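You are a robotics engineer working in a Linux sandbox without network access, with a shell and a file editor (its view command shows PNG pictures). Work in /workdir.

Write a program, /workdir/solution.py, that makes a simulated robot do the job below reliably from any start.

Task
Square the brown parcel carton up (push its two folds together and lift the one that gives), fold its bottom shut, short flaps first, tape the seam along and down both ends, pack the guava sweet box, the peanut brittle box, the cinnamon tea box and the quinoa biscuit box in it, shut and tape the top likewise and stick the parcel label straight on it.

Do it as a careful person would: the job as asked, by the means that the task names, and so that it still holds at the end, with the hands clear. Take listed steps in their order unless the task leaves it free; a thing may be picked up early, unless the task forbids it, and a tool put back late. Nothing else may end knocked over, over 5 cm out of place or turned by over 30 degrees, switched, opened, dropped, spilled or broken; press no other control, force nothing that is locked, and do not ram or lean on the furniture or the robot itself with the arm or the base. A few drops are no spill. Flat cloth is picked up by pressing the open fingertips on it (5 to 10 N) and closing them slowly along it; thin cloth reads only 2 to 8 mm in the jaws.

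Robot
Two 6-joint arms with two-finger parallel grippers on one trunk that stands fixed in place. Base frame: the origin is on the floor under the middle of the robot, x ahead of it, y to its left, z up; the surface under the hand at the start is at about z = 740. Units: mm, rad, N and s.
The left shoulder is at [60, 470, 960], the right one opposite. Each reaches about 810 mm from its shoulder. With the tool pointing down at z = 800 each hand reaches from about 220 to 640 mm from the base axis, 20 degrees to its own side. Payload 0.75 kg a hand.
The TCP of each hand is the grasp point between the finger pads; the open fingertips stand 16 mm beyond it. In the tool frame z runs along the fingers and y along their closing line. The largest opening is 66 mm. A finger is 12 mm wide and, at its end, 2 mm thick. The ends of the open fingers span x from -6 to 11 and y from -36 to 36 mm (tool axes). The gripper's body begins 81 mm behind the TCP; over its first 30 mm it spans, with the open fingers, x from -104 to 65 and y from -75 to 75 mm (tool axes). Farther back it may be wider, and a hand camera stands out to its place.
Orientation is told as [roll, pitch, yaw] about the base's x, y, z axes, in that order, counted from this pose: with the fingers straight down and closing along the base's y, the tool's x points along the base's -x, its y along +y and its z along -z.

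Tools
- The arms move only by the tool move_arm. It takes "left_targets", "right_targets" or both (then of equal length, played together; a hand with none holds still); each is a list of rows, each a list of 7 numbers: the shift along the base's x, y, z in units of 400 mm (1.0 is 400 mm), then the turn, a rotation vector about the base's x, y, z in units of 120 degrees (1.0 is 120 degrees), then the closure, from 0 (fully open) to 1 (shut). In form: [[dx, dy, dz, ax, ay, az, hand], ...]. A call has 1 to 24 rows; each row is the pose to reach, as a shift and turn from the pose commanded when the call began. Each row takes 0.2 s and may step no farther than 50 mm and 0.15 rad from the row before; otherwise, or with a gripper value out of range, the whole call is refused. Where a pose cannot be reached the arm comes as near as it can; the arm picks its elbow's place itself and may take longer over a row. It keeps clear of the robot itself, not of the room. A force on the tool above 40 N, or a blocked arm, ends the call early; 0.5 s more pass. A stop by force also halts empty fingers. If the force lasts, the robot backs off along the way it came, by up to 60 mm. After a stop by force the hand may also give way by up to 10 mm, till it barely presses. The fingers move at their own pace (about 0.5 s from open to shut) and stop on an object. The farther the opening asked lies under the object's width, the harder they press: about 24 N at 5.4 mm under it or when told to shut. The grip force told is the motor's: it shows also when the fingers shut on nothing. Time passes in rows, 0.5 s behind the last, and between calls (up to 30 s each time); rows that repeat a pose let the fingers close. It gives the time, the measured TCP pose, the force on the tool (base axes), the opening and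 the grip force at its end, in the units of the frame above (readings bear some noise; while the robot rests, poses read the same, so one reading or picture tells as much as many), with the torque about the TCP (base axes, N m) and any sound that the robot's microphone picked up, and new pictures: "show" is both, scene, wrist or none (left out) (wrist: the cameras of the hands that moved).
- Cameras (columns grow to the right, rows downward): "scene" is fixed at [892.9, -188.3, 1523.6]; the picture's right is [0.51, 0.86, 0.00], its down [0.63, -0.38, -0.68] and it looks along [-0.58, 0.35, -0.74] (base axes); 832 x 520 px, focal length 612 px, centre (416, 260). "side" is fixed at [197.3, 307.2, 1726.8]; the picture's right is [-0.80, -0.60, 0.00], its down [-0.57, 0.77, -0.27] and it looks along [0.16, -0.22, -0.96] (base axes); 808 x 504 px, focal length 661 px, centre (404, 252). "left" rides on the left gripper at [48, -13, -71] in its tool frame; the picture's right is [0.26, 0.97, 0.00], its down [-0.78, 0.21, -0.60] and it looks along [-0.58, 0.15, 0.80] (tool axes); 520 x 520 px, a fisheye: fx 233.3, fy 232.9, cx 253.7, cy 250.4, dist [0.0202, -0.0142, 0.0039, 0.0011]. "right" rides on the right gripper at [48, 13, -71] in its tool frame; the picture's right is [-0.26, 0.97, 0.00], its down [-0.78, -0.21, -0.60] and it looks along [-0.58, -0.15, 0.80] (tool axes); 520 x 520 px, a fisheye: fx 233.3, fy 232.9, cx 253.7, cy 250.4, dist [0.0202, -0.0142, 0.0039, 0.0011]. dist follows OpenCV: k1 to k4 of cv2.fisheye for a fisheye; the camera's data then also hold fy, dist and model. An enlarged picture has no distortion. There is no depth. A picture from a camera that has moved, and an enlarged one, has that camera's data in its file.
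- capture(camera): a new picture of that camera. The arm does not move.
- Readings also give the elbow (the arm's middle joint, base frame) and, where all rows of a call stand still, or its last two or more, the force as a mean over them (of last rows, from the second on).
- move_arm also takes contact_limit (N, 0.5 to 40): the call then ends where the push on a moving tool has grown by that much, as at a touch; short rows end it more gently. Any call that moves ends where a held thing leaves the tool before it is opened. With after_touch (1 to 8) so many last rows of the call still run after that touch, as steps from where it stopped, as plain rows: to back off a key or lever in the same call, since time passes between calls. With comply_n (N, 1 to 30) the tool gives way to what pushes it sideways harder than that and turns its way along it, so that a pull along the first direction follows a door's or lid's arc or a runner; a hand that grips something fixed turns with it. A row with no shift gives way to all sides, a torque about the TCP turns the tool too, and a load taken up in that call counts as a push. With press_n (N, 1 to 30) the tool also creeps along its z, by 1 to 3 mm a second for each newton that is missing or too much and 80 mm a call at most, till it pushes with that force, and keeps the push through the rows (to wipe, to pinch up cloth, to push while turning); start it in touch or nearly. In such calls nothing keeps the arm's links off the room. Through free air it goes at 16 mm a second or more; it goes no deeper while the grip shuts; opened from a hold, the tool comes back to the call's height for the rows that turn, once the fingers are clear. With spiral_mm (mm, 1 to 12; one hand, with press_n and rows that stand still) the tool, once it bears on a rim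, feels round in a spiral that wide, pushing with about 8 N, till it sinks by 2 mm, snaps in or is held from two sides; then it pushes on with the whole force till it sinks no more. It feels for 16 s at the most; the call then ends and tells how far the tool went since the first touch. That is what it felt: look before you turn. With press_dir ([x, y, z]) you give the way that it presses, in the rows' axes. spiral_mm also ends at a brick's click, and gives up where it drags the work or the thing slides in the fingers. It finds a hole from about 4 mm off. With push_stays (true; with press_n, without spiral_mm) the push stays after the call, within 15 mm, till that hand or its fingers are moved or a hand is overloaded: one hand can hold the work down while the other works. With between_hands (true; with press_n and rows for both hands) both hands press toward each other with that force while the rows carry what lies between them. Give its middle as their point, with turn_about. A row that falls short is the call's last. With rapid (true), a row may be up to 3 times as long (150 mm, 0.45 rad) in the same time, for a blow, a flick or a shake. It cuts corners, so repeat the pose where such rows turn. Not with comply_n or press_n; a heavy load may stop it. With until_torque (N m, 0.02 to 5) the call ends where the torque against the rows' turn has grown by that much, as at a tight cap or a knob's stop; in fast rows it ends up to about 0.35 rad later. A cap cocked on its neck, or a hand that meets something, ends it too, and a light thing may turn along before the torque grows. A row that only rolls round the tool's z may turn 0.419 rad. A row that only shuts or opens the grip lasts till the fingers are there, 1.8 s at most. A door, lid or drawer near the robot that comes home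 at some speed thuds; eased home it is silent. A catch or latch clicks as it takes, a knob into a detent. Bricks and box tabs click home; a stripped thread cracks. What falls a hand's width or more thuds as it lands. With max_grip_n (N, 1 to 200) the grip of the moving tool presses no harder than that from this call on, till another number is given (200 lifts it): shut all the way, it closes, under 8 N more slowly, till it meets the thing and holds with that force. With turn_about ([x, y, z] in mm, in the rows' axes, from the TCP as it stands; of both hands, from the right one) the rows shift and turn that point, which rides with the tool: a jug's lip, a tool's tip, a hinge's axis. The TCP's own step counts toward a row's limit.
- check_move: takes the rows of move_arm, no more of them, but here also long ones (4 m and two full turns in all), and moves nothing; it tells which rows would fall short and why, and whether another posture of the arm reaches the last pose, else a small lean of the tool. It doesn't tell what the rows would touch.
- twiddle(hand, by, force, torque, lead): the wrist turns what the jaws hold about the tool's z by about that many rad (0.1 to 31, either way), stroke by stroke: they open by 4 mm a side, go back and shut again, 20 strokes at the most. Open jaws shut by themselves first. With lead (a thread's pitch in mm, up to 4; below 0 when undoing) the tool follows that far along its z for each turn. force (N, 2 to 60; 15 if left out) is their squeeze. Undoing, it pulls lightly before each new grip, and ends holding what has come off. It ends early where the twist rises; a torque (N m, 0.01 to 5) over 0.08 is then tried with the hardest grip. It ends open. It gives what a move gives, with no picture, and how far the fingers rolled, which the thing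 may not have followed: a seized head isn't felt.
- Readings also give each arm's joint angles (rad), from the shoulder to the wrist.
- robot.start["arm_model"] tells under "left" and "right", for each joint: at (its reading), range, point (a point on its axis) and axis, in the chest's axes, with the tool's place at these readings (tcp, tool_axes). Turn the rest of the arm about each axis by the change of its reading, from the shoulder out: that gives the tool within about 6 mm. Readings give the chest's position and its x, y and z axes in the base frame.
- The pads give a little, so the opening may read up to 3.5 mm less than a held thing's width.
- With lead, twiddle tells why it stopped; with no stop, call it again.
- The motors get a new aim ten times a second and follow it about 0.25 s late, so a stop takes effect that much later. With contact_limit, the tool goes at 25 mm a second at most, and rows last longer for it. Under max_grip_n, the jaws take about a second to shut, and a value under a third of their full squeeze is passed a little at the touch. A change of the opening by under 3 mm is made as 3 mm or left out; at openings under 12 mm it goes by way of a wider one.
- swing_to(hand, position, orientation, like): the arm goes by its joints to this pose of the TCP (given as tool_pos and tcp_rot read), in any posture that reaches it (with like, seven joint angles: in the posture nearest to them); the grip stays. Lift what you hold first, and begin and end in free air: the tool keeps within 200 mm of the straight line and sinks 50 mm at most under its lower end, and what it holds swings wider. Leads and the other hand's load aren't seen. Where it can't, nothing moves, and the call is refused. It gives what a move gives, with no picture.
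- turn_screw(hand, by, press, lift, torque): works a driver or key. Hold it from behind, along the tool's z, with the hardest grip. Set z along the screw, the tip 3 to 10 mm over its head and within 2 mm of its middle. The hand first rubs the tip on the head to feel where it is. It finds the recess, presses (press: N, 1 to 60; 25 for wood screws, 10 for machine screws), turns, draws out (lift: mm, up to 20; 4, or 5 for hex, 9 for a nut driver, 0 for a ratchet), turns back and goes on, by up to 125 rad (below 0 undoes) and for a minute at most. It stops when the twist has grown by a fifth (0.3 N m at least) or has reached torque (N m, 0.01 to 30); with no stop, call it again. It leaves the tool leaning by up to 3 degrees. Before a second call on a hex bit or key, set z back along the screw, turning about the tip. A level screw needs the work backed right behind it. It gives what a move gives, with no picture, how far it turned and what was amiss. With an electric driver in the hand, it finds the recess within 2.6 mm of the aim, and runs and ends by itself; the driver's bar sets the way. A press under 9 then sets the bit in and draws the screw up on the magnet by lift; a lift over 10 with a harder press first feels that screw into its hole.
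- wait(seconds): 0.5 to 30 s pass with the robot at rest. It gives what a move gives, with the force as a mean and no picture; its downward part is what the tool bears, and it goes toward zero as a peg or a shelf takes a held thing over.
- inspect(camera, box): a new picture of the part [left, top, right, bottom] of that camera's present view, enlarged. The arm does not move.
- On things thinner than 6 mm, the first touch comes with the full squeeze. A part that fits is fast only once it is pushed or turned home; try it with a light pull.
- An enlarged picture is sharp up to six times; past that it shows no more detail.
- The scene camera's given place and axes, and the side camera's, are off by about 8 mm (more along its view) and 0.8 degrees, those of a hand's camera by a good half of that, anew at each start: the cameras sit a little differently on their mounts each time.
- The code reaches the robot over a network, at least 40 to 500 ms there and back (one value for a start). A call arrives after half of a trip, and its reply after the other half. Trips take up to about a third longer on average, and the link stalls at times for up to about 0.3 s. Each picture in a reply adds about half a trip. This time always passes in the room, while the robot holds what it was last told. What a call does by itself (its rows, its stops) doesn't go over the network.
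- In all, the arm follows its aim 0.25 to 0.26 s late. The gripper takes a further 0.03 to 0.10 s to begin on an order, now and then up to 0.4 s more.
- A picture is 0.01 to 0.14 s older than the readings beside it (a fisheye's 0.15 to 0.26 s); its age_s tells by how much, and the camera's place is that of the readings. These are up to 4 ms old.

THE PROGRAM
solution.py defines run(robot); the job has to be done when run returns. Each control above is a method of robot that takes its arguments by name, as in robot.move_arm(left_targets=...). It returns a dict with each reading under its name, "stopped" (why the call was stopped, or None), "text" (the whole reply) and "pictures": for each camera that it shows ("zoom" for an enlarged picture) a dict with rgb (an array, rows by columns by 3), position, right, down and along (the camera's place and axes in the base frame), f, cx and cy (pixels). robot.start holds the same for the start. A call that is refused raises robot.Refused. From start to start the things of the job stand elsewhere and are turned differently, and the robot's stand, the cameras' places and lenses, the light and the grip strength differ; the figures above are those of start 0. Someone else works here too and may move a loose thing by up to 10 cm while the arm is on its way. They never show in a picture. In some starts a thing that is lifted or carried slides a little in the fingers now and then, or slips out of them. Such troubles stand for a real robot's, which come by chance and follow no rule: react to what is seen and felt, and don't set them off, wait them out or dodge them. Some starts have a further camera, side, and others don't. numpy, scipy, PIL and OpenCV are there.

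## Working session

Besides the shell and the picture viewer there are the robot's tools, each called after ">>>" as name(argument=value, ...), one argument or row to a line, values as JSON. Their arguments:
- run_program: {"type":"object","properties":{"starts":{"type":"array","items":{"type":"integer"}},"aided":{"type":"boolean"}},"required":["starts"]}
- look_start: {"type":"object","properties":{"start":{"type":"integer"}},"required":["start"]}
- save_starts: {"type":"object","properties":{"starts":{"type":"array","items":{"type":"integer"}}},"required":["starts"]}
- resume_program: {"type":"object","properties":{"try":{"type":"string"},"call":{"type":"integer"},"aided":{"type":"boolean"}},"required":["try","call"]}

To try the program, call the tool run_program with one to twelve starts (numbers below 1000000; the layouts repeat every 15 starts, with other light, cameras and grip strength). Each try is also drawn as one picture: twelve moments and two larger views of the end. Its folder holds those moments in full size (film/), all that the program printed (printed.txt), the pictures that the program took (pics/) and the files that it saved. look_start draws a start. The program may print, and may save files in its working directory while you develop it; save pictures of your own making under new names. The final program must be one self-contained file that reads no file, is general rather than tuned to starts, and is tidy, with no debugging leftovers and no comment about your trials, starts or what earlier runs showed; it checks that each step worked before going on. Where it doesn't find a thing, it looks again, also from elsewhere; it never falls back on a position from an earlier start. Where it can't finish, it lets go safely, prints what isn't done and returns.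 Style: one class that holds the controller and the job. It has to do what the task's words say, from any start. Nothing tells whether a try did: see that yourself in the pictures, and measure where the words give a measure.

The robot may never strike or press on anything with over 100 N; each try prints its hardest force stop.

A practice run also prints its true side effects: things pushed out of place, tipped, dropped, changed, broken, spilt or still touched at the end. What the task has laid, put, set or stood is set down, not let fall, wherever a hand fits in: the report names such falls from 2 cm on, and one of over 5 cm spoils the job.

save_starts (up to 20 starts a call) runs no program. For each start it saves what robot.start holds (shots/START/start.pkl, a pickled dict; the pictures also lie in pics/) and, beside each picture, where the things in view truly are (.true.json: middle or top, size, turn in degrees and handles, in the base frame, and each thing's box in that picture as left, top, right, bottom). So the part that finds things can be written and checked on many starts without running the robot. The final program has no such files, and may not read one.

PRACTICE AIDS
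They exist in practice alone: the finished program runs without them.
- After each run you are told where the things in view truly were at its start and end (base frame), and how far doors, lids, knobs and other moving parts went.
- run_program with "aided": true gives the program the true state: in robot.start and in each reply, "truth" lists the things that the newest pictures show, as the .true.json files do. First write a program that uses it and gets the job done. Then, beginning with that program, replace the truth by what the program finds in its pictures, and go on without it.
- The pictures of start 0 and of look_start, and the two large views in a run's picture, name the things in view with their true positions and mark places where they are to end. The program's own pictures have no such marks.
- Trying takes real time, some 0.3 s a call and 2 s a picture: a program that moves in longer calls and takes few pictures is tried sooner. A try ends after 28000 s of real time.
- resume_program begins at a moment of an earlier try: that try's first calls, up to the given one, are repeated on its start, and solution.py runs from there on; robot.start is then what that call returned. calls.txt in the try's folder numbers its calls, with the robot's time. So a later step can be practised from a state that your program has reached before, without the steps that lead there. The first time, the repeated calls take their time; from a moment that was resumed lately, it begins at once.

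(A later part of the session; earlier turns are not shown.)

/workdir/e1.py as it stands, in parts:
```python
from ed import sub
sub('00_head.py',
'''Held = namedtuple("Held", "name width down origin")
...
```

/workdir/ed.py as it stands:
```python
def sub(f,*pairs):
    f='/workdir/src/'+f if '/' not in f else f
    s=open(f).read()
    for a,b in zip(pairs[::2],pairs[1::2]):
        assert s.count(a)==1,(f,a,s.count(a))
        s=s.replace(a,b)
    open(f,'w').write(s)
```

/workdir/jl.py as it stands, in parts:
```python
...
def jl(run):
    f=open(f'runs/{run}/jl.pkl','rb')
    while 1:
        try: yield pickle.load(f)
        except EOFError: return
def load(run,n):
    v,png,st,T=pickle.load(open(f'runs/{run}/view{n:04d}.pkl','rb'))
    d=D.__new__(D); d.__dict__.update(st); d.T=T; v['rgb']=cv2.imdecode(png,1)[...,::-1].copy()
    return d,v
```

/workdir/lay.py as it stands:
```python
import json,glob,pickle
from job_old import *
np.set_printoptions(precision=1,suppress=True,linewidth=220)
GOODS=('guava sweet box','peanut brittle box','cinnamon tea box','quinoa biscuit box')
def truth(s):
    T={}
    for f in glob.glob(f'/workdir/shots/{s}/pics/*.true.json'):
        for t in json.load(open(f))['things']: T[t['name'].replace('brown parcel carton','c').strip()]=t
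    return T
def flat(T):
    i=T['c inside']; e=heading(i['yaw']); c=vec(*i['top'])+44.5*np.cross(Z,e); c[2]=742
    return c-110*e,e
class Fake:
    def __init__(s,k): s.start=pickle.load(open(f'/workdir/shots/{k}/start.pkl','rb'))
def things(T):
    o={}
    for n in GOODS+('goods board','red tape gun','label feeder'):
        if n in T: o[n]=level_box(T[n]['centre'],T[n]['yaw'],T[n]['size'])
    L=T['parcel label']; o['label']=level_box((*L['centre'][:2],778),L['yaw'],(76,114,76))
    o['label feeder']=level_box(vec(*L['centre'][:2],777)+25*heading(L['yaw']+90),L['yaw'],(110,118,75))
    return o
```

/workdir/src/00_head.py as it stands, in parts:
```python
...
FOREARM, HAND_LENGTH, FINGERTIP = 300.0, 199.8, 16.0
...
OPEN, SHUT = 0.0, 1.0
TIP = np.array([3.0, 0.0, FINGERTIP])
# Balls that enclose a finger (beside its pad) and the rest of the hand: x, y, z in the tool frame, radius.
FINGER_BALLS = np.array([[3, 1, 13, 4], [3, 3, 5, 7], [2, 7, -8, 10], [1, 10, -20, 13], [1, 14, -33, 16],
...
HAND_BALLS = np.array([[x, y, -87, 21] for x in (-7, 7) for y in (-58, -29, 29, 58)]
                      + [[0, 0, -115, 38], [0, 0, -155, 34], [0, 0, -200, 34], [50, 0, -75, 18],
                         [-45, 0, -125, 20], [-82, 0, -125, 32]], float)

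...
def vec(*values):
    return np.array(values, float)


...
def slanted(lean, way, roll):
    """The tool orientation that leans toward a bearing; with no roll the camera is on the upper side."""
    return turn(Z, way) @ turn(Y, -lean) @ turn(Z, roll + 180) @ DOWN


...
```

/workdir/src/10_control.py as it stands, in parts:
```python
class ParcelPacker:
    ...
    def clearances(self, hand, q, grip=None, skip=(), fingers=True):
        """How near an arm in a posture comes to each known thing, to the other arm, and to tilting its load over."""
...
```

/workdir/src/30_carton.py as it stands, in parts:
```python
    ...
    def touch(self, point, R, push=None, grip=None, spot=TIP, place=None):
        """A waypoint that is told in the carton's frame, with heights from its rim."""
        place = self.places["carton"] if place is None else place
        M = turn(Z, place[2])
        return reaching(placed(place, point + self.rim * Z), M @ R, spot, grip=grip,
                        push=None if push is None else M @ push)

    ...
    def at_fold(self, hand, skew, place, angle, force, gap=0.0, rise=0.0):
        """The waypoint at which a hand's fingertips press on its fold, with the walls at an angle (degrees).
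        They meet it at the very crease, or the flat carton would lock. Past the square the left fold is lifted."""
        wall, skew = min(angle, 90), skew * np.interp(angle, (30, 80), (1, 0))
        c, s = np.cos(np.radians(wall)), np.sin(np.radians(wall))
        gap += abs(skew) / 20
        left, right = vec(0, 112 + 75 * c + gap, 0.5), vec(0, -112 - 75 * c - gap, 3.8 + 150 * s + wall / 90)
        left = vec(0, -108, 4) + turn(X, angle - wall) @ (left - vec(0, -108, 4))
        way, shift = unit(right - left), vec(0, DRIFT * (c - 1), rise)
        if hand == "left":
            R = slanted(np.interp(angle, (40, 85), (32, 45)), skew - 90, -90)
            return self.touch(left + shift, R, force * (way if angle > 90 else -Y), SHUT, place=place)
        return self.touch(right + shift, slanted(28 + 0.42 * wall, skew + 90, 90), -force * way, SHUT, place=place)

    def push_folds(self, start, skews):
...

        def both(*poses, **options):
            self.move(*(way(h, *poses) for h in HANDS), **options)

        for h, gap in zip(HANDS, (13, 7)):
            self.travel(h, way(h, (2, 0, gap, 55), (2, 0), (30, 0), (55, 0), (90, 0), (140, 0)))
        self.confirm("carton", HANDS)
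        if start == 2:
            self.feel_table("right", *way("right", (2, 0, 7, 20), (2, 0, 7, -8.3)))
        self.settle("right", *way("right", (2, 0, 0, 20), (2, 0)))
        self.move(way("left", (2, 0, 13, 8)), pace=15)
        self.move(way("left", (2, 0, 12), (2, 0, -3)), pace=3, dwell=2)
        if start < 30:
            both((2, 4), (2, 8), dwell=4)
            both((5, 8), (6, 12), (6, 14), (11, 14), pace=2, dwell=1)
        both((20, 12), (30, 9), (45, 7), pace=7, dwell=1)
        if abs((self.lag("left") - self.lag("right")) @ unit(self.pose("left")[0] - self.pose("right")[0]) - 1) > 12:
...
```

```bash
cd /workdir && ls runs | tail -20; for s in 20 21 24; do echo "=== $s"; head -60 runs/075_start$s/log.txt | cut -c1-220; done
```

```text
071_start10
072_start10
073_start10
074_start0
074_start10
074_start13
074_start3
074_start4
075_start15
075_start16
075_start17
075_start20
075_start21
075_start22
075_start23
075_start24
075_start25
075_start26
075_start27
075_start29
=== 20
   0 == 0 find the things t=0/0
  30   surv carton 0 [451.  312.5  17.4] moved [ 11.  112.5  17.4] err [-1.2 -0.8  0.1] q67 s96 wall 2/2 b:0,-0,0,0 t:0,?,0,0
  30   surv gun 0 [357.2 637.5   5.2] moved [-82.8 137.5   5.2] err  q92 s95 
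  30   surv label 0 [541.   32.   12.4] moved [101.   32.   12.4] err [-3.   0.  -0.6] q84 s79 
  30   surv guava  0 [ 403.5 -125.5   81.6] moved [-36.5   4.5  81.6] err [-1.5  1.5  0.6] q83 s81 
  30   surv peanut 0 [421.5 -15.8  82.2] moved [-18.5 114.2  82.2] err [-1.5  0.2  1.2] q85 s58 
  30   surv cinnam 0 [ 319.  -112.    81.5] moved [-121.    18.    81.5] err [-1.   1.   0.5] q87 s84 
  30   surv quinoa 0 [335.8  -2.   81.2] moved [-104.2  128.    81.2] err [-2.2  1.   0.2] q90 s90 
  30 == 1 square the carton t=37/135
  34   loca carton 0 [449.2 314.5  17.6] moved [-1.8  2.   0.2] err [-2.9  1.3  0.4] q77 s98 wall 2/2 b:0,-0,0,0 t:0,-0,?,0
  34   slide [449.2 314.5  17.6] [409.8 290.  -33. ]
  38   conf carton 0 [453.5 311.5  17.1] moved [ 4.2 -3.  -0.5] err [ 1.3 -1.7 -0.1] q60 s95 wall 2/2 b:0,-0,0,0 t:0,?,?,?
  46   loca carton 0 [429.5 301.   -7. ] moved [ 0.  -1.2  0.7] err [-3.2  0.2  0.2] q72 s97 wall 2/2 b:0,-0,-0,-1 t:?,-0,?,0
  46   slide [429.5 301.   -7. ] [409.8 290.  -33. ]
  50   conf carton 0 [432.5 299.   -8.5] moved [ 3.  -2.  -1.5] err [-0.1 -1.8 -1.3] q64 s96 wall 2/2 b:0,-0,-0,-1 t:0,-0,?,?
  58   loca carton 0 [412.1 296.8 -33. ] moved [2.2 6.8 0. ] err [-1.2  3.1 -0.3] q73 s97 wall 2/2 b:0,-0,0,-1 t:?,-0,?,0
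  58   folds [412.1 296.8 -33. ] 2 (30, -30)
  63   conf carton 0 [408.1 296.2 -32.5] moved [-4.  -0.5  0.5] err [-5.1  2.5  0.2] q72 s98 wall 2/2 b:0,-0,0,-1 t:0,-0,?,0
  71 !! stopped in row 7 (right hand): the force on the tool passed its limit at 40 N (the readings are from after the stop); the commanded pose is now the measured one
  71 TROUBLE a move was cut short (stopped in row 7 (right hand): the force on the tool passed its limit at 40 N (the readings are from after the stop); the commanded pose is now the measured one) [('square', 985), ('pus
  86   loca carton 0 [416.6 297.2 -33.5] moved [ 4.5  0.5 -0.5] err [-0.4  1.1  0.1] q69 s98 wall 6/6 b:0,-0,0,-1 t:?,-0,?,0
  86   folds [416.6 297.2 -33.5] 2 (30, 0)
  91   conf carton 0 [418.8 292.2 -33.1] moved [ 2.2 -5.   0.4] err [ 1.9 -3.9  0.4] q56 s97 wall 6/6 b:0,-0,0,-1 t:0,-0,?,0
 110   loca carton 1 [361.9 259.6 -21.5] moved [-37.5 -11.8  12. ] err [-11.6   0.3  -0.1] q68 s96 wall 15/15 b:1,0,0,0 t:0,?,1,?
 110   folds [361.9 259.6 -21.5] 20 (0, -30)
 115   conf carton 0 [353.2 265.1 -21.5] moved [-8.8  5.5  0. ] err [-20.3   5.9  -0.1] q62 s98 wall 15/15 b:1,0,?,0 t:0,0,?,0
 131   loca carton 1 [342.6 143.6 -15.2] moved [ -8.  -87.2   6.2] err [-2.4 -4.4 -0.1] q82 s99 wall 20/20 b:1,0,0,0 t:1,?,0,?
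 131   folds [342.6 143.6 -15.2] 20 (0, 30)
 135   conf carton 0 [335.6 147.1 -15.1] moved [-7.   3.5  0.1] err [-9.4 -0.9 -0. ] q58 s98 wall 20/20 b:1,0,?,0 t:1,0,?,?
 152   loca carton 3 [197.2 145.6 -71.4] moved [-137.2   32.   -56.1] err [  6.6  22.6 -10. ] q52 s96 wall 11/? b:0,1,0,-0 t:0,0,0,0
 152   folds [197.2 145.6 -71.4] 55 (0, 0)
 157   conf carton None [197.2 145.6 -71.4] moved [0. 0. 0.] err [  3.2  21.9 -12.9] q30 s91 wall 11/11 b:0,?,0,-0 t:0,0,0,0
 158 TROUBLE the right hand has come down on something [('square', 985), ('push_folds', 87), ('push_folds', 1048)]
 164   loca carton None [197.2 145.6 -71.4] moved [0. 0. 0.] err [  3.   21.6 -11.4] q27 s93 wall 6/? b:0,?,0,-0 t:-0,1,0,-0
 168   loca carton None [197.2 145.6 -71.4] moved [0. 0. 0.] err [  2.9  21.6 -11.5] q33 s86 wall 6/? b:0,?,0,-0 t:-0,1,0,-0
 172   loca carton None [197.2 145.6 -71.4] moved [0. 0. 0.] err [  2.9  21.6 -11.5] q41 s92 wall 6/? b:0,?,0,-0 t:-0,1,0,-0
 172 TROUBLE the carton cannot be found [('square', 963), ('locate', 898)]
 176   loca carton None [197.2 145.6 -71.4] moved [0. 0. 0.] err [  2.9  21.6 -11.5] q27 s94 wall 6/? b:0,?,0,-0 t:-0,1,0,-0
 180   loca carton None [197.2 145.6 -71.4] moved [0. 0. 0.] err [  2.7  21.6 -11.4] q29 s83 wall 6/? b:0,?,0,-0 t:-0,1,0,-0
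 184   loca carton None [197.2 145.6 -71.4] moved [0. 0. 0.] err [  2.7  21.7 -11.4] q38 s91 wall 6/? b:0,?,0,-0 t:-0,1,0,-0
 184 TROUBLE the carton cannot be found [('square', 963), ('locate', 898)]
 188   loca carton None [197.2 145.6 -71.4] moved [0. 0. 0.] err [  2.6  21.7 -11.4] q27 s93 wall 6/? b:0,?,0,-0 t:-0,1,0,-0
 192   loca carton None [197.2 145.6 -71.4] moved [0. 0. 0.] err [  2.5  21.6 -11.4] q29 s87 wall 6/? b:0,?,0,-0 t:-0,1,0,-0
 196   loca carton None [197.2 145.6 -71.4] moved [0. 0. 0.] err [  2.2  21.7 -11.4] q39 s92 wall 6/? b:0,?,0,-0 t:-0,1,0,-0
 196 TROUBLE the carton cannot be found [('square', 963), ('locate', 898)]
 200   loca carton None [197.2 145.6 -71.4] moved [0. 0. 0.] err [  2.2  21.7 -11.4] q28 s93 wall 6/? b:0,?,0,-0 t:-0,1,0,-0
 204   loca carton None [197.2 145.6 -71.4] moved [0. 0. 0.] err [  2.2  21.7 -11.4] q38 s93 wall 6/? b:0,?,0,-0 t:-0,1,0,-0
 208   loca carton None [197.2 145.6 -71.4] moved [0. 0. 0.] err [  2.   21.7 -11.4] q39 s91 wall 6/? b:0,?,0,-0 t:-0,1,0,-0
 208 TROUBLE the carton cannot be found [('square', 963), ('locate', 898)]
 212   loca carton None [197.2 145.6 -71.4] moved [0. 0. 0.] err [  2.   21.7 -11.4] q28 s93 wall 6/? b:0,?,0,-0 t:-0,1,0,-0
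 216   loca carton None [197.2 145.6 -71.4] moved [0. 0. 0.] err [  2.   21.7 -11.4] q36 s93 wall 6/? b:0,?,0,-0 t:-0,1,0,-0
 220   loca carton None [197.2 145.6 -71.4] moved [0. 0. 0.] err [  2.   21.7 -11.4] q40 s90 wall 6/? b:0,?,0,-0 t:-0,1,0,-0
 220 TROUBLE the carton cannot be found [('square', 963), ('locate', 898)]
 220 FAILED square the carton the carton cannot be found
 223 END stage 1 t=534
=== 21
   0 == 0 find the things t=0/0
  30   surv carton 0 [408.5 255.   32.5] moved [-31.5  55.   32.5] err [2.5 0.4 1.2] q73 s97 wall 2/2 b:0,-0,0,0 t:0,?,0,?
  30   surv gun 0 [378.5 562.5   3. ] moved [-61.5  62.5   3. ] err  q89 s95 
  30   surv label 0 [532.  -75.5  -0.8] moved [ 92.  -75.5  -0.8] err [ 3.   2.5 -0.8] q78 s73 
  30   surv guava  0 [ 310.  -248.    11.8] moved [-130.  -118.    11.8] err [1.  0.  0.8] q85 s76 
  30   surv peanut 0 [ 420.  -227.    10.4] moved [-20.  -97.   10.4] err [ 1.   0.  -0.6] q86 s71 
  30   surv cinnam 0 [ 293.5 -163.8   11.1] moved [-146.5  -33.8   11.1] err [ 0.5 -0.8  0.1] q86 s81 
  30   surv quinoa 0 [ 403.8 -141.5   10.9] moved [-36.2 -11.5  10.9] err [ 0.8  0.5 -0.1] q86 s85 
  30 == 1 square the carton t=43/155
  34   loca carton 0 [407.2 259.   32. ] moved [-1.2  4.  -0.5] err [1.2 4.4 0.7] q81 s97 wall 2/? b:0,-0,0,0 t:0,?,0,0
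  34   slide [407.2 259.   32. ] [405. 220.   5.]
  34 TROUBLE the left hand has no room for its next move [('square', 987), ('slide', 86), ('slide', 1009)]
  38   loca carton 0 [408.2 259.   31.8] moved [ 1.   0.  -0.2] err [2.2 4.3 0.4] q81 s98 wall 2/? b:0,?,0,0 t:0,?,0,0
  38   slide [408.2 259.   31.8] [405. 220.   5.]
  38 TROUBLE the left hand has no room for its next move [('square', 987), ('slide', 86), ('slide', 1009)]
  42   loca carton 0 [408.8 258.2  31.8] moved [ 0.5 -0.8  0. ] err [2.7 3.6 0.4] q81 s98 wall 2/? b:0,?,0,0 t:0,?,0,0
  42   slide [408.8 258.2  31.8] [405. 220.   5.]
  42 TROUBLE the left hand has no room for its next move [('square', 987), ('slide', 86), ('slide', 1009)]
  46   loca carton 0 [408.5 257.5  32.2] moved [-0.2 -0.8  0.5] err [2.4 2.8 0.9] q80 s98 wall 2/? b:0,?,0,0 t:0,?,0,0
  46   slide [408.5 257.5  32.2] [405. 220.   5.]
  46 TROUBLE the left hand has no room for its next move [('square', 987), ('slide', 86), ('slide', 1009)]
  50   loca carton 0 [408.2 258.   32.1] moved [-0.2  0.5 -0.1] err [2.2 3.3 0.8] q80 s98 wall 2/? b:0,?,0,0 t:0,?,0,0
  50   slide [408.2 258.   32.1] [405. 220.   5.]
  50 TROUBLE the left hand has no room for its next move [('square', 987), ('slide', 86), ('slide', 1009)]
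  54   loca carton 0 [407.8 258.   32.1] moved [-0.5  0.   0. ] err [1.7 3.3 0.8] q80 s98 wall 2/? b:0,?,0,0 t:0,?,0,0
  54   slide [407.8 258.   32.1] [405. 220.   5.]
  54 TROUBLE the left hand has no room for its next move [('square', 987), ('slide', 86), ('slide', 1009)]
  58   loca carton 0 [408.8 258.5  32.1] moved [1.  0.5 0. ] err [2.7 3.8 0.8] q80 s98 wall 2/? b:0,?,0,0 t:0,?,0,0
  58   slide [408.8 258.5  32.1] [405. 220.   5.]
  58 TROUBLE the left hand has no room for its next move [('square', 987), ('slide', 86), ('slide', 1009)]
  58 FAILED square the carton the left hand has no room for its next move
  61 END stage 1 t=122
=== 24
   0 == 0 find the things t=0/0
  30   surv carton 0 [470.8 181.8   4.4] moved [ 30.8 -18.2   4.4] err [-0.2 -2.6  0.4] q71 s96 wall 2/? b:0,-0,0,0 t:0,?,0,?
  30   surv gun 0 [416.8 527.   -5.8] moved [-23.2  27.   -5.8] err  q91 s94 
  30   surv label 0 [585.5 -66.5   0.6] moved [145.5 -66.5   0.6] err [1.5 1.5 0.6] q76 s89 
  30   surv guava  0 [ 450.8 -198.    85.8] moved [ 10.8 -68.   85.8] err [-0.2  2.  -0.2] q80 s62 
  30   surv peanut None [ 440. -130.    0.] moved [0. 0. 0.] err [-19. -42. -86.] q39 s71 
  32   loca peanut 0 [468. -79.  83.] moved [28. 51. 83.] err [ 9.  9. -3.] q57 s30 
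  32   surv cinnam 0 [ 365.2 -192.    85.6] moved [-74.8 -62.   85.6] err [ 0.2  1.  -0.4] q84 s82 
  32   surv quinoa 0 [374.  -80.5  85.5] moved [-66.   49.5  85.5] err [ 1.   0.5 -0.5] q87 s88 
  32 == 1 square the carton t=54/117
  36   loca carton 0 [471.8 185.8   3.9] moved [ 1.   4.  -0.5] err [ 0.8  1.5 -0.1] q77 s98 wall 2/2 b:0,-0,0,0 t:0,-0,?,0
  36   slide [471.8 185.8   3.9] [443. 190.  -5.]
  41   conf carton 0 [470.2 187.5   3.5] moved [-1.5  1.8 -0.4] err [-0.8  3.2 -0.5] q54 s93 wall 2/? b:0,-0,0,0 t:0,?,?,0
  49   loca carton 0 [448.2 188.5  -5.1] moved [ 5.2 -1.5 -0.1] err [ 0.7 -0.2  0.4] q74 s97 wall 2/2 b:0,-0,-0,0 t:0,-0,-0,0
  49   slide [448.2 188.5  -5.1] [443. 190.  -5.]
  53   conf carton 0 [448.  188.8  -7. ] moved [-0.2  0.2 -1.9] err [ 0.4  0.  -1.5] q57 s91 wall 2/2 b:0,-0,-0,0 t:0,-0,?,?
  60   loca carton 0 [444.  189.5  -4.2] moved [ 1.  -0.5  0.8] err [0.  0.2 0.6] q73 s97 wall 2/2 b:0,-0,0,0 t:?,-0,?,0
  60   slide [444.  189.5  -4.2] [443. 190.  -5.]
  64   conf carton 0 [444.2 188.5  -6. ] moved [ 0.2 -1.  -1.8] err [ 0.3 -0.8 -1.2] q57 s93 wall 2/2 b:0,-0,0,0 t:0,-0,?,?
  71   loca carton 0 [444.5 190.   -4. ] moved [1.5 0.  1. ] err [0.2 0.3 0.7] q75 s90 wall 2/2 b:0,-0,0,0 t:0,-0,?,0
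  71   slide [444.5 190.   -4. ] [443. 190.  -5.]
  75   conf carton 0 [444.5 189.   -6.2] moved [ 0.  -1.  -2.2] err [ 0.2 -0.7 -1.6] q57 s93 wall 2/2 b:0,-0,0,0 t:0,-0,?,?
  82   loca carton 0 [445.8 190.5  -4.9] moved [2.8 0.5 0.1] err [0.1 0.3 0.5] q73 s97 wall 2/2 b:0,-0,0,0 t:?,-0,?,0
  82   folds [445.8 190.5  -4.9] 2 (30, 0)
  86   conf carton 0 [408.5 191.   -4.2] moved [-37.2   0.5   0.6] err [-37.2   0.8   1.1] q59 s86 wall 2/2 b:0,-0,0,? t:0,-0,?,?
  95 TROUBLE the folds do not give [('square', 985), ('push_folds', 87), ('push_folds', 1056)]
 108   loca carton 0 [443.8 134.8  -3.5] moved [ -2.  -55.8   1.4] err [ 0.9 -3.6  0.7] q81 s99 wall 2/2 b:-0,0,1,-0 t:0,?,0,-1
 108   slide [443.8 134.8  -3.5] [390. 220.   5.]
 112   conf carton 0 [444.8 136.8  -3.5] moved [1. 2. 0.] err [ 1.9 -1.6  0.7] q61 s86 wall 2/2 b:-0,0,1,-0 t:0,?,0,-1
 120   loca carton 0 [390.5 216.    3.9] moved [ 0.5 -4.  -1.1] err [-1.2 -1.1  0.5] q80 s97 wall 2/2 b:-1,0,-0,-0 t:0,1,?,-1
 120   slide [390.5 216.    3.9] [443. 190.  -5.]
 124   conf carton 0 [387.8 219.2   3.9] moved [-2.8  3.2  0. ] err [-4.   2.2  0.5] q65 s94 wall 2/2 b:-1,0,-0,-0 t:0,?,0,-1
 132   loca carton 0 [442.8 188.   -5. ] moved [-0.2 -2.   0. ] err [ 0.5 -2.3  0.7] q73 s97 wall 2/2 b:-1,0,-0,-0 t:0,1,0,-1
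 132   folds [442.8 188.   -5. ] 2 (30, 0)
 136   conf carton 0 [439.8 190.   -4.2] moved [-3.   2.   0.8] err [-2.6 -0.3  1.4] q70 s87 wall 2/2 b:-1,0,-0,? t:0,1,?,?
 147 TROUBLE the folds do not give [('square', 985), ('push_folds', 87), ('push_folds', 1056)]
 162   loca carton 0 [443.5 147.5  -4.8] moved [  0.8 -40.5   0.2] err [ 0.2 -3.5 -0.3] q75 s98 wall 2/2 b:-1,0,0,-0 t:0,?,0,-1
 162   slide [443.5 147.5  -4.8] [390. 220.   5.]
 166   conf carton 0 [443.8 147.5  -4.5] moved [0.2 0.  0.2] err [ 0.5 -3.5 -0. ] q66 s94 wall 2/? b:-1,0,0,-0 t:0,?,0,-1
 174   loca carton 0 [413.  188.2   4.5] moved [ 23.  -31.8  -0.5] err [ 0.5 -0.9  0.8] q76 s97 wall 2/? b:-1,-0,-0,0 t:0,?,0,-1
 174   slide [413.  188.2   4.5] [443. 190.  -5.]
 178   conf carton 0 [405.  190.2   2.8] moved [-8.   2.  -1.8] err [-7.5  1.1 -0.9] q61 s95 wall 2/2 b:-1,-0,-0,0 t:0,?,0,-1
 185   loca carton 0 [440.8 190.8  -3.5] moved [-2.2  0.8  1.5] err [0.5 0.4 0.7] q76 s97 wall 2/2 b:-1,-0,0,0 t:?,1,?,-1
 185   slide [440.8 190.8  -3.5] [443. 190.  -5.]
 189   conf carton 0 [439.  190.   -5.8] moved [-1.8 -0.8 -2.2] err [-1.3 -0.4 -1.6] q58 s89 wall 2/2 b:-1,-0,0,0 t:0,1,?,?
 196   loca carton 0 [446.  189.   -5.5] moved [ 3.  -1.  -0.5] err [ 1.  -0.7  0.1] q75 s87 wall 2/2 b:-1,-0,0,0 t:?,1,?,-1
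 196   folds [446.  189.   -5.5] 2 (30, 0)
 200   conf carton 0 [440.2 188.   -4.5] moved [-5.8 -1.   1. ] err [-4.8 -1.7  1. ] q74 s97 wall 2/2 b:-1,-0,0,? t:0,1,?,?
 208 TROUBLE the folds do not give [('square', 985), ('push_folds', 87), ('push_folds', 1056)]
 220   loca carton 0 [446.8 149.5  -4.5] moved [  0.8 -39.5   1. ] err [ 1.2 -3.   0.2] q77 s95 wall 2/2 b:-1,0,0,0 t:0,?,0,-1
 220   slide [446.8 149.5  -4.5] [390. 220.   5.]
 224   conf carton 0 [443.8 151.5  -6. ] moved [-3.   2.  -1.5] err [-1.8 -1.  -1.3] q58 s93 wall 2/2 b:-1,0,0,0 t:0,?,0,-1
 228 FAILED square the carton the folds do not give
 236 END stage 1 t=607
```

```bash
cd /workdir && cat dry.py | head -120; cat sq.py; cat dryall.sh; cat jl.py; cat lg.sh
```

```text
import os,sys,io,contextlib
os.environ['DRY']='1'
from dv import *
import lay
from multiprocessing import Pool
class Dry(D):
    def joints(s,h): return s.aim[h] if hasattr(s,'aim') and h in s.aim else s.read_joints(h)
    def sync(s,h): pass
    def look(s,h): return dict(hand=h)
    def tour(s): s.move(*(Step(vec(330,-300*side_of(h),1040),DOWN,joints=True) for h in HANDS)); return []
    def find(s,name,views,shapes,radius=130.):
        if s.stage==0: p=true_place(s.T0,name); p[2]=wrap(p[2],180); s.note(name,p,shapes[0]); return 0
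        if name=='carton' and JIT: s.note(name,s.places[name]+s.rng.uniform(-1,1,3)*JIT*vec(1,1,.4),s.shapes[name])
        return next((i for i,x in enumerate(shapes) if x.shape==s.shapes[name].shape and np.allclose(x,s.shapes[name])),len(shapes)-1)
    def confirm(s,*a): pass
    def see_gun(s): pass
    def tape_shows(s,v,e): return np.ones(len(e),bool)
    def width(s,h): return 66*(1-s.grip[h])
    def grasp(s,h,name,*a,**k): s.move(**{h:Step(grip=1-(a[0]+a[1])/132)}); s.holding[h]=Held(name,40,-5,-s.aimed(h)[1][2],a[2] if len(a)>2 else None)
    def play(s,rows,options):
        s.ncall+=1; worst=(999,'',''); lim=(999,)
        for i in range(len(next(iter(rows.values())))):
            for h,path in rows.items(): s.aim[h],s.grip[h],s.push[h]=path[i]
            for h in rows:
                worst=min(worst,(*min((g,n) for n,g in s.clearances(h,s.aim[h],skip=('carton',),fingers=False).items()),h)); q=s.aim[h]
                lim=min(lim,(150*np.minimum(q-JOINT_RANGE[:,0],JOINT_RANGE[:,1]-q).min(),'lim',h),(605.9-np.linalg.norm(s.arm_chain(h,q)[0][3]-s.shoulder(h)),'reach',h))
        fr=sys._getframe(1)
        while fr.f_code.co_name in('play','play_all','move','call'): fr=fr.f_back
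        for w in (worst,lim):
            if w[0]<8 and not (w[1] in('table','board') and len(s.load[w[2]])) and w[1]!='tilt' and not (w[1]=='label' and fr.f_code.co_name=='stick_label') and not (w[1]=='gun' and fr.f_code.co_name in('take_gun','grasp','release','put_back')): s.say('   near %.0f'%w[0],*w[1:],fr.f_code.co_name,fr.f_lineno)
        s.reading=dict(s.reading,clock=s.reading['clock']+.2*(i+1)+1.0,left_wrist_torque=[0,0,0])
        if 'tape_right'==fr.f_code.co_name and np.linalg.norm(s.push['left'][:2])>5: s.reading['left_wrist_torque']=list(-.5*s.pose('left')[1][:,2])
        return i+1
JIT=float(os.environ.get('JIT',0))
def one(k):
    f=(glob.glob(f'/workdir/runs/054_start{k}/views.pkl')+glob.glob(f'/workdir/runs/011_start{k}/views.pkl'))[0]
    o=io.StringIO()
    with contextlib.redirect_stdout(o):
        R=lay.Fake(k); R.Refused=KeyError; d=Dry(R); d.T0=pickle.load(open(f,'rb'))[4]; d.rng=np.random.default_rng(k); d.go(int(os.environ.get('LAST',99)))
    return o.getvalue()
if __name__=='__main__':
    ks=[int(a) for a in sys.argv[1:]] or range(15)
    for k,o in zip(ks,Pool(2).map(one,ks)):
        print('--- start',k); print(o if len(ks)==1 else '\n'.join(l for l in o.split('\n') if '==' not in l and l))
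from dry import *
def mkd(k):
    f=(glob.glob(f'/workdir/runs/054_start{k}/views.pkl')+glob.glob(f'/workdir/runs/011_start{k}/views.pkl'))[0]
    R=lay.Fake(k); R.Refused=KeyError; d=Dry(R); d.T0=pickle.load(open(f,'rb'))[4]; d.rng=np.random.default_rng(k)
    with contextlib.redirect_stdout(io.StringIO()): d.go(1)
    return d
if __name__=='__main__':
  for k in range(15):
    d=mkd(k)
    print(k,'carton',d.places['carton'],'gun',d.places['gun'],'board',d.places['board'],'label',d.places['label'], 'goods ymax', max(placed(d.places[n],d.shapes[n])[...,1].max() for n in GOODS).round())
cd /workdir; python3 build.py && OMP_NUM_THREADS=1 python3 dry.py "$@" > /tmp/dry.txt; awk '/^---/{s=$3} /TROUBLE/{print s,$0} /END/{e=e" "s":"$4} END{print e}' /tmp/dry.txt | cut -c1-220
awk '/^---/{s=$3} /near/{k=$4" "$5" "$6" "$7" "$8; if(last[k]!=s){n[k]=n[k]" "s}; last[k]=s; if(!(k in m)||$3<m[k])m[k]=$3} END{for(k in n)print k,"min",m[k],"in",n[k]}' /tmp/dry.txt | sort
import pickle,sys
sys.path.insert(0,'/workdir')
from dv import *
import lay
def jl(run):
    f=open(f'runs/{run}/jl.pkl','rb')
    while 1:
        try: yield pickle.load(f)
        except EOFError: return
def load(run,n):
    v,png,st,T=pickle.load(open(f'runs/{run}/view{n:04d}.pkl','rb'))
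    d=D.__new__(D); d.__dict__.update(st); d.T=T; v['rgb']=cv2.imdecode(png,1)[...,::-1].copy()
    return d,v
# lg.sh run [grep pattern for moves]
cd /workdir/runs; for d in $1_start*; do echo "--- $d"; if [ -z "$2" ]; then sed -n '9,$p' $d/log.txt | cut -c1-170; else grep -E "$2" $d/moves.txt | sed 's/  */ /g; s/\[ /[/g; s/ w 0.0//g' | cut -c1-200; fi; done
```

```bash
cd /workdir && sed -n '/^8[0-9] /p;/^9[0-5] /p' runs/075_start24/moves.txt | sed 's/  */ /g' | cut -c1-200; python3 - <<'E'
from jl import *
d,v=load('075_start24',86)
print(d.places)
import pickle,glob
f=(glob.glob(f'/workdir/runs/054_start9/views.pkl')+glob.glob(f'/workdir/runs/011_start9/views.pkl'))[0]
T=pickle.load(open(f,'rb'))[4]
for k,t in T.items():
    if not k.startswith('c'): print(k,t.get('centre'),t.get('size'),t.get('yaw'))
for r in jl('075_start24'):
    if r[0] in (87,88,89,90,91) and r[1]=='right': print(r[0],{k:round(x) for k,x in d.clearances('right',r[6],1.0).items()})
E
for s in 15 16 17 22 23 25 26 27 29; do echo $s $(grep -E "slide|folds|not give" runs/075_start$s/log.txt | sed 's/  */ /g' | cut -c1-60 | tr '\n' ';'); done
```

```text
80 travel 655 | r [ -66.8 -140.7 260.3] lag [ 1.1 0.3 -2.8] F [2.8 7.2 1.4] w 66.0 
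83 travel 655 | l [ -3.2 194.6 53.4] lag [-3.2 -0.9 -2.1] F [-2.1 -0.2 1.2] w 0.0 
84 travel 655 | r [ -1.7 -201. 63.3] lag [-1.6 -1. -0.7] F [1.1 0.6 1.5] w 0.0 
87 feel_table 675 | r [ -1. -192.7 8.4] lag [-1.2 7.1 7.6] F [-2. 0.9 10.3] w 0.0 
88 feel_table 678 | r [ -1.3 -202.2 25.1] lag [-1.2 -2.2 -4. ] F [ 2.2 3.7 -4.6] w 0.0 
89 settle 666 | r [ 0.9 -192.9 11.1] lag [0.9 0. 2. ] F [-4. -3.7 1.4] w 0.0 
90 settle 666 | r [ 1.5 -192.4 9.4] lag [1.4 0.5 0.3] F [-1.1 -0.9 2.1] w 0.0 
91 push_folds 1049 | l [ 0. 195.7 8.6] lag [0.1 0.3 0.1] F [-2.2 -1. 3.1] w 0.0 
92 push_folds 1050 | l [ 2.6 184.1 0.7] lag [2.5 4.7 0.2] F [1.7 1.6 1.3] w 0.0 
93 both 1041 | l [ 0.6 183.4 1.1] lag [0.6 1. 0.6] F [-0.8 7.4 -0.1] w 0.0 | r [ -0.5 -189.8 8.5] lag [-0.5 3.1 -0.6] F [ -4.5 -13.8 2.4] w 0.0 
94 both 1041 | l [ -0.1 183. 0.8] lag [-0.1 2.4 0.3] F [ 4. 13.9 -0.8] w 0.0 | r [ -2.9 -189.1 28.5] lag [-2.9 3. -4. ] F [ 6.6 -3.9 -3.2] w 0.0 
95 both 1041 | l [ -2.1 138. 2.3] lag [ -1.7 -14.5 1.6] F [-3.7 0.7 2.3] w 0.0 | r [ -13.1 -168.4 107.5] lag [-12.9 10. -2.9] F [ 4.9 6. -3.9] w 0.0 
{'carton': array([445.8, 190.5,  -4.9]), 'gun': array([416.8, 527. ,  -5.8]), 'label': array([585.5, -66.5,   0.6]), 'guava sweet box': array([ 450.8, -198. ,   85.8]), 'peanut brittle box': array([468., -79.,  83.]), 'cinnamon tea box': array([ 365.2, -192. ,   85.6]), 'quinoa biscuit box': array([374. , -80.5,  85.5]), 'board': array([ 414.5, -137.4,   85. ])}
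guava sweet box [451.0, -200.0, 768.0] [80.0, 50.0, 38.0] 86.0
peanut brittle box [459.0, -88.0, 766.0] [75.0, 45.0, 35.0] 86.0
quinoa biscuit box [373.0, -81.0, 767.0] [80.0, 45.0, 36.0] 86.0
parcel label [584.0, -68.0, 815.0] [76.0, 114.0, 0.0] -90.0
goods board [412.0, -140.0, 744.0] [220.0, 170.0, 9.0] 86.0
label feeder [610.0, -68.0, 777.0] [110.0, 118.0, 75.0] -90.0
red tape gun [505.0, 536.0, 769.0] [307.0, 125.0, 58.0] -6.0
87 {'table': 7, 'stand': 152, 'background': 111, 'carton': 1, 'gun': 474, 'label': 30, 'guava sweet box': 37, 'peanut brittle box': 6, 'cinnamon tea box': 44, 'quinoa biscuit box': 11, 'board': 9, 'shoulder': 363, 'left': 352}
88 {'table': 23, 'stand': 157, 'background': 115, 'carton': 17, 'gun': 483, 'label': 44, 'guava sweet box': 39, 'peanut brittle box': 11, 'cinnamon tea box': 45, 'quinoa biscuit box': 16, 'board': 19, 'shoulder': 361, 'left': 358}
89 {'table': 9, 'stand': 152, 'background': 108, 'carton': 1, 'gun': 472, 'label': 31, 'guava sweet box': 38, 'peanut brittle box': 5, 'cinnamon tea box': 46, 'quinoa biscuit box': 14, 'board': 11, 'shoulder': 367, 'left': 351}
90 {'table': 8, 'stand': 151, 'background': 108, 'carton': 1, 'gun': 472, 'label': 29, 'guava sweet box': 38, 'peanut brittle box': 5, 'cinnamon tea box': 46, 'quinoa biscuit box': 13, 'board': 10, 'shoulder': 367, 'left': 351}
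15 34 slide [455. 222. 33.9] [409.8 270. -33. ]; 48 slide [432.1 246. 0.5] [409.8 270. -33. ]; 60 folds [411.8 270.2 -33.2] 2 (-30, 0);
16 34 slide [447.2 281.8 -0.5] [405. 270. -25.]; 45 slide [428.4 276.1 -13.5] [405. 270. -25.]; 56 folds [403.2 269.8 -25. ] 2 (30, -30);
17 34 slide [380.2 233. -3.2] [420. 230. -25.]; 48 folds [420. 228.8 -25. ] 2 (30, -30);
22 34 slide [418.8 209.2 38. ] [420. 210. 5.]; 50 folds [419. 210.2 3.9] 2 (30, -30);
23 34 slide [483.2 200.8 -29.8] [435. 220. -25.]; 47 folds [436. 216. -23.8] 2 (-30, 30);
25 34 slide [534.5 228.8 -5.5] [414. 250. -15.]; 48 folds [418.8 247.5 -14.5] 2 (-30, 0);
26 34 slide [373.2 217. 2. ] [405. 230. -25.]; 48 folds [401.8 230.2 -25. ] 2 (30, -30);
27 34 slide [517.8 241.5 -7.4] [424.8 240. -33. ]; 46 folds [423.1 239.8 -33.8] 2 (30, -30);
29 34 folds [430.2 188.2 2.9] 2 (30, 30);
```

```bash
cd /workdir && python3 sq.py 2>&1 | cut -c1-200
```

```text
0 carton [452.4 220.5  33.8] gun [365. 578.  -2.] board [ 389.  -116.5   88. ] label [548. -21.  -6.] goods ymax -18.0
1 carton [449.5 281.6  -0.7] gun [392.7 602.1   8. ] board [395. -61.  76.] label [562.   5. -12.] goods ymax 49.0
2 carton [382.2 232.5  -3.5] gun [362.8 558.5   1. ] board [ 395.5 -103.    89. ] label [536. -27.  -1.] goods ymax -7.0
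3 carton [479.1 174.6 -12.2] gun [486.5 559.   13. ] board [ 446. -201.  -88.] label [618. -75. -27.] goods ymax -106.0
4 carton [461.4 252.2 -19.1] gun [415.5 596.5   3. ] board [409.  -71.8 -84. ] label [576.   3.   8.] goods ymax 25.0
5 carton [452.3 313.   17.3] gun [357.3 636.5   5. ] board [371.5 -64.8  81. ] label [544.  32.  13.] goods ymax 40.0
6 carton [406.  254.6  31.3] gun [379.5 562.5   3. ] board [ 356. -195.   11.] label [529. -78.   0.] goods ymax -112.0
7 carton [421.8 207.3  38.3] gun [352.5 563.    0. ] board [ 346.  -195.5   72. ] label [526. -71.   9.] goods ymax -84.0
8 carton [485.6 203.9 -29.8] gun [451.2 515.6  14. ] board [ 449. -149.   69.] label [646. -82.   2.] goods ymax -35.0
9 carton [470.9 184.3   4. ] gun [417.2 528.1  -6. ] board [ 412.  -140.5   86. ] label [584. -68.   0.] goods ymax -40.0
10 carton [535.4 228.8  -5.9] gun [479.7 563.8  19. ] board [ 462.8 -102.2  -85. ] label [624. -91.  16.] goods ymax -6.0
11 carton [375.  219.    2.1] gun [370.  605.4 -14. ] board [ 372.5 -109.   -89. ] label [533. -31. -20.] goods ymax -14.0
12 carton [518.8 242.   -7.2] gun [439.5 559.   13. ] board [ 449.8 -116.5  -76. ] label [650. -76.  15.] goods ymax -10.0
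13 carton [451.6 160.8 -25. ] gun [438.9 520.4  12. ] board [ 406.  -253.5   88. ] label [ 593. -101.    6.] goods ymax -155.0
14 carton [430.3 189.    2.3] gun [387.9 549.    4. ] board [ 381.  -143.8  -85. ] label [597. -66.  23.] goods ymax -45.0
```

```bash
cd /workdir && cat ed.py && cp -r src src_075 && python3 - <<'E'
from ed import sub
sub('00_head.py','''                      + [[0, 0, -115, 38], [0, 0, -155, 34], [0, 0, -200, 34], [50, 0, -75, 18],
                         [-45, 0, -125, 20], [-82, 0, -125, 32]], float)''','''                      + [[0, 73, -72, 7], [0, -73, -72, 7], [0, 0, -115, 38], [0, 0, -155, 34], [0, 0, -200, 34],
                         [50, 0, -75, 18], [-45, 0, -125, 20], [-82, 0, -125, 32]], float)''')
sub('00_head.py','''TIP = np.array([3.0, 0.0, FINGERTIP])
''','''# The middle of the shut fingertips, and their edge on the camera's side.
TIP, TIP_EDGE = np.array([[3.0, 0.0, FINGERTIP], [8.5, 0.0, FINGERTIP]])
''')
sub('30_carton.py','''        return self.touch(right + shift, slanted(28 + 0.42 * wall, skew + 90, 90), -force * way, SHUT, place=place)''',
'''        R = slanted(20 + 0.5 * wall, skew + 90, 0)
        return self.touch(right + shift + vec(0, 1.8, 0.9), R, -force * way, SHUT, TIP_EDGE, place)''')
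sub('30_carton.py','''(2, 0, 7, -8.3)''','''(2, 0, 7, -6.3)''')
E
LAST=2 bash dryall.sh; grep -E "^---|slide|folds" /tmp/dry.txt | sed 's/  */ /g' | tr '\n' ' ' | sed 's/---/\n/g'
```

```text
def sub(f,*pairs):
    f='/workdir/src/'+f if '/' not in f else f
    s=open(f).read()
    for a,b in zip(pairs[::2],pairs[1::2]):
        assert s.count(a)==1,(f,a,s.count(a))
        s=s.replace(a,b)
    open(f,'w').write(s)
7    3 TROUBLE the left hand has no room for its next move [('square', 988), ('slide', 86), ('slide', 1010)]
 0:2 1:2 2:2 3:2 4:2 5:2 6:2 7:1 8:2 9:2 10:2 11:2 12:2 13:2 14:2
guava sweet box right feel_table min 0 in  1 2 4
gun left push_folds 1051  min 5 in  2
gun left push_folds 1052  min 5 in  2
quinoa biscuit box right slide min 8 in  5
table left both 1043  min 4 in  1 2 3 4 5 6 8 9 10 11 12 13 14

 start 0  3 slide [452.4 220.5 33.8] [390. 240. 5.]  7 near 6 label right slide 1015  8 near 7 label right slide 1016  13 folds [390. 240. 5.] 2 (30, -30) 
 start 1  3 slide [449.5 281.6 -0.7] [414. 290. -15.]  11 folds [414. 290. -15.] 2 (-30, 0) 
 start 2  3 slide [382.2 232.5 -3.5] [399. 230. -15.]  12 folds [399. 230. -15.] 2 (-30, 0)  19 near 5 gun left push_folds 1051  20 near 5 gun left push_folds 1052 
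 start 3  3 folds [479.1 174.6 -12.2] 2 (30, 0) 
 start 4  3 slide [461.4 252.2 -19.1] [429. 270. -15.]  10 folds [429. 270. -15.] 2 (-30, 0) 
 start 5  4 slide [452.3 313. 17.3] [399. 300. -15.]  9 near 8 quinoa biscuit box right slide 1016  12 slide [425.7 306.5 1.1] [399. 300. -15.]  19 folds [399. 300. -15.] 2 (-30, 0) 
 start 6  3 slide [406. 254.6 31.3] [393. 220. -5.]  11 folds [393. 220. -5.] 2 (30, 0) 
 start 7  3 slide [421.8 207.3 38.3] [393. 210. -5.]  3 TROUBLE the left hand has no room for its next move [('square', 988), ('slide', 86), ('slide', 1010)] 
 start 8  3 slide [485.6 203.9 -29.8] [455. 200. -25.]  10 folds [455. 200. -25.] 2 (0, 30) 
 start 9  3 slide [470.9 184.3 4. ] [390. 220. 5.]  11 folds [390. 220. 5.] 2 (30, 0) 
 start 10  3 slide [535.4 228.8 -5.9] [449. 250. -15.]  11 folds [449. 250. -15.] 2 (-30, 0) 
 start 11  3 slide [375. 219. 2.1] [393. 250. -5.]  10 folds [393. 250. -5.] 2 (30, 0) 
 start 12  3 slide [518.8 242. -7.2] [449. 240. -15.]  11 folds [449. 240. -15.] 2 (-30, 0) 
 start 13  3 folds [451.6 160.8 -25. ] 2 (30, 30) 
 start 14  3 slide [430.3 189. 2.3] [420. 210. 5.]  10 folds [420. 210. 5.] 2 (30, 0) 
```

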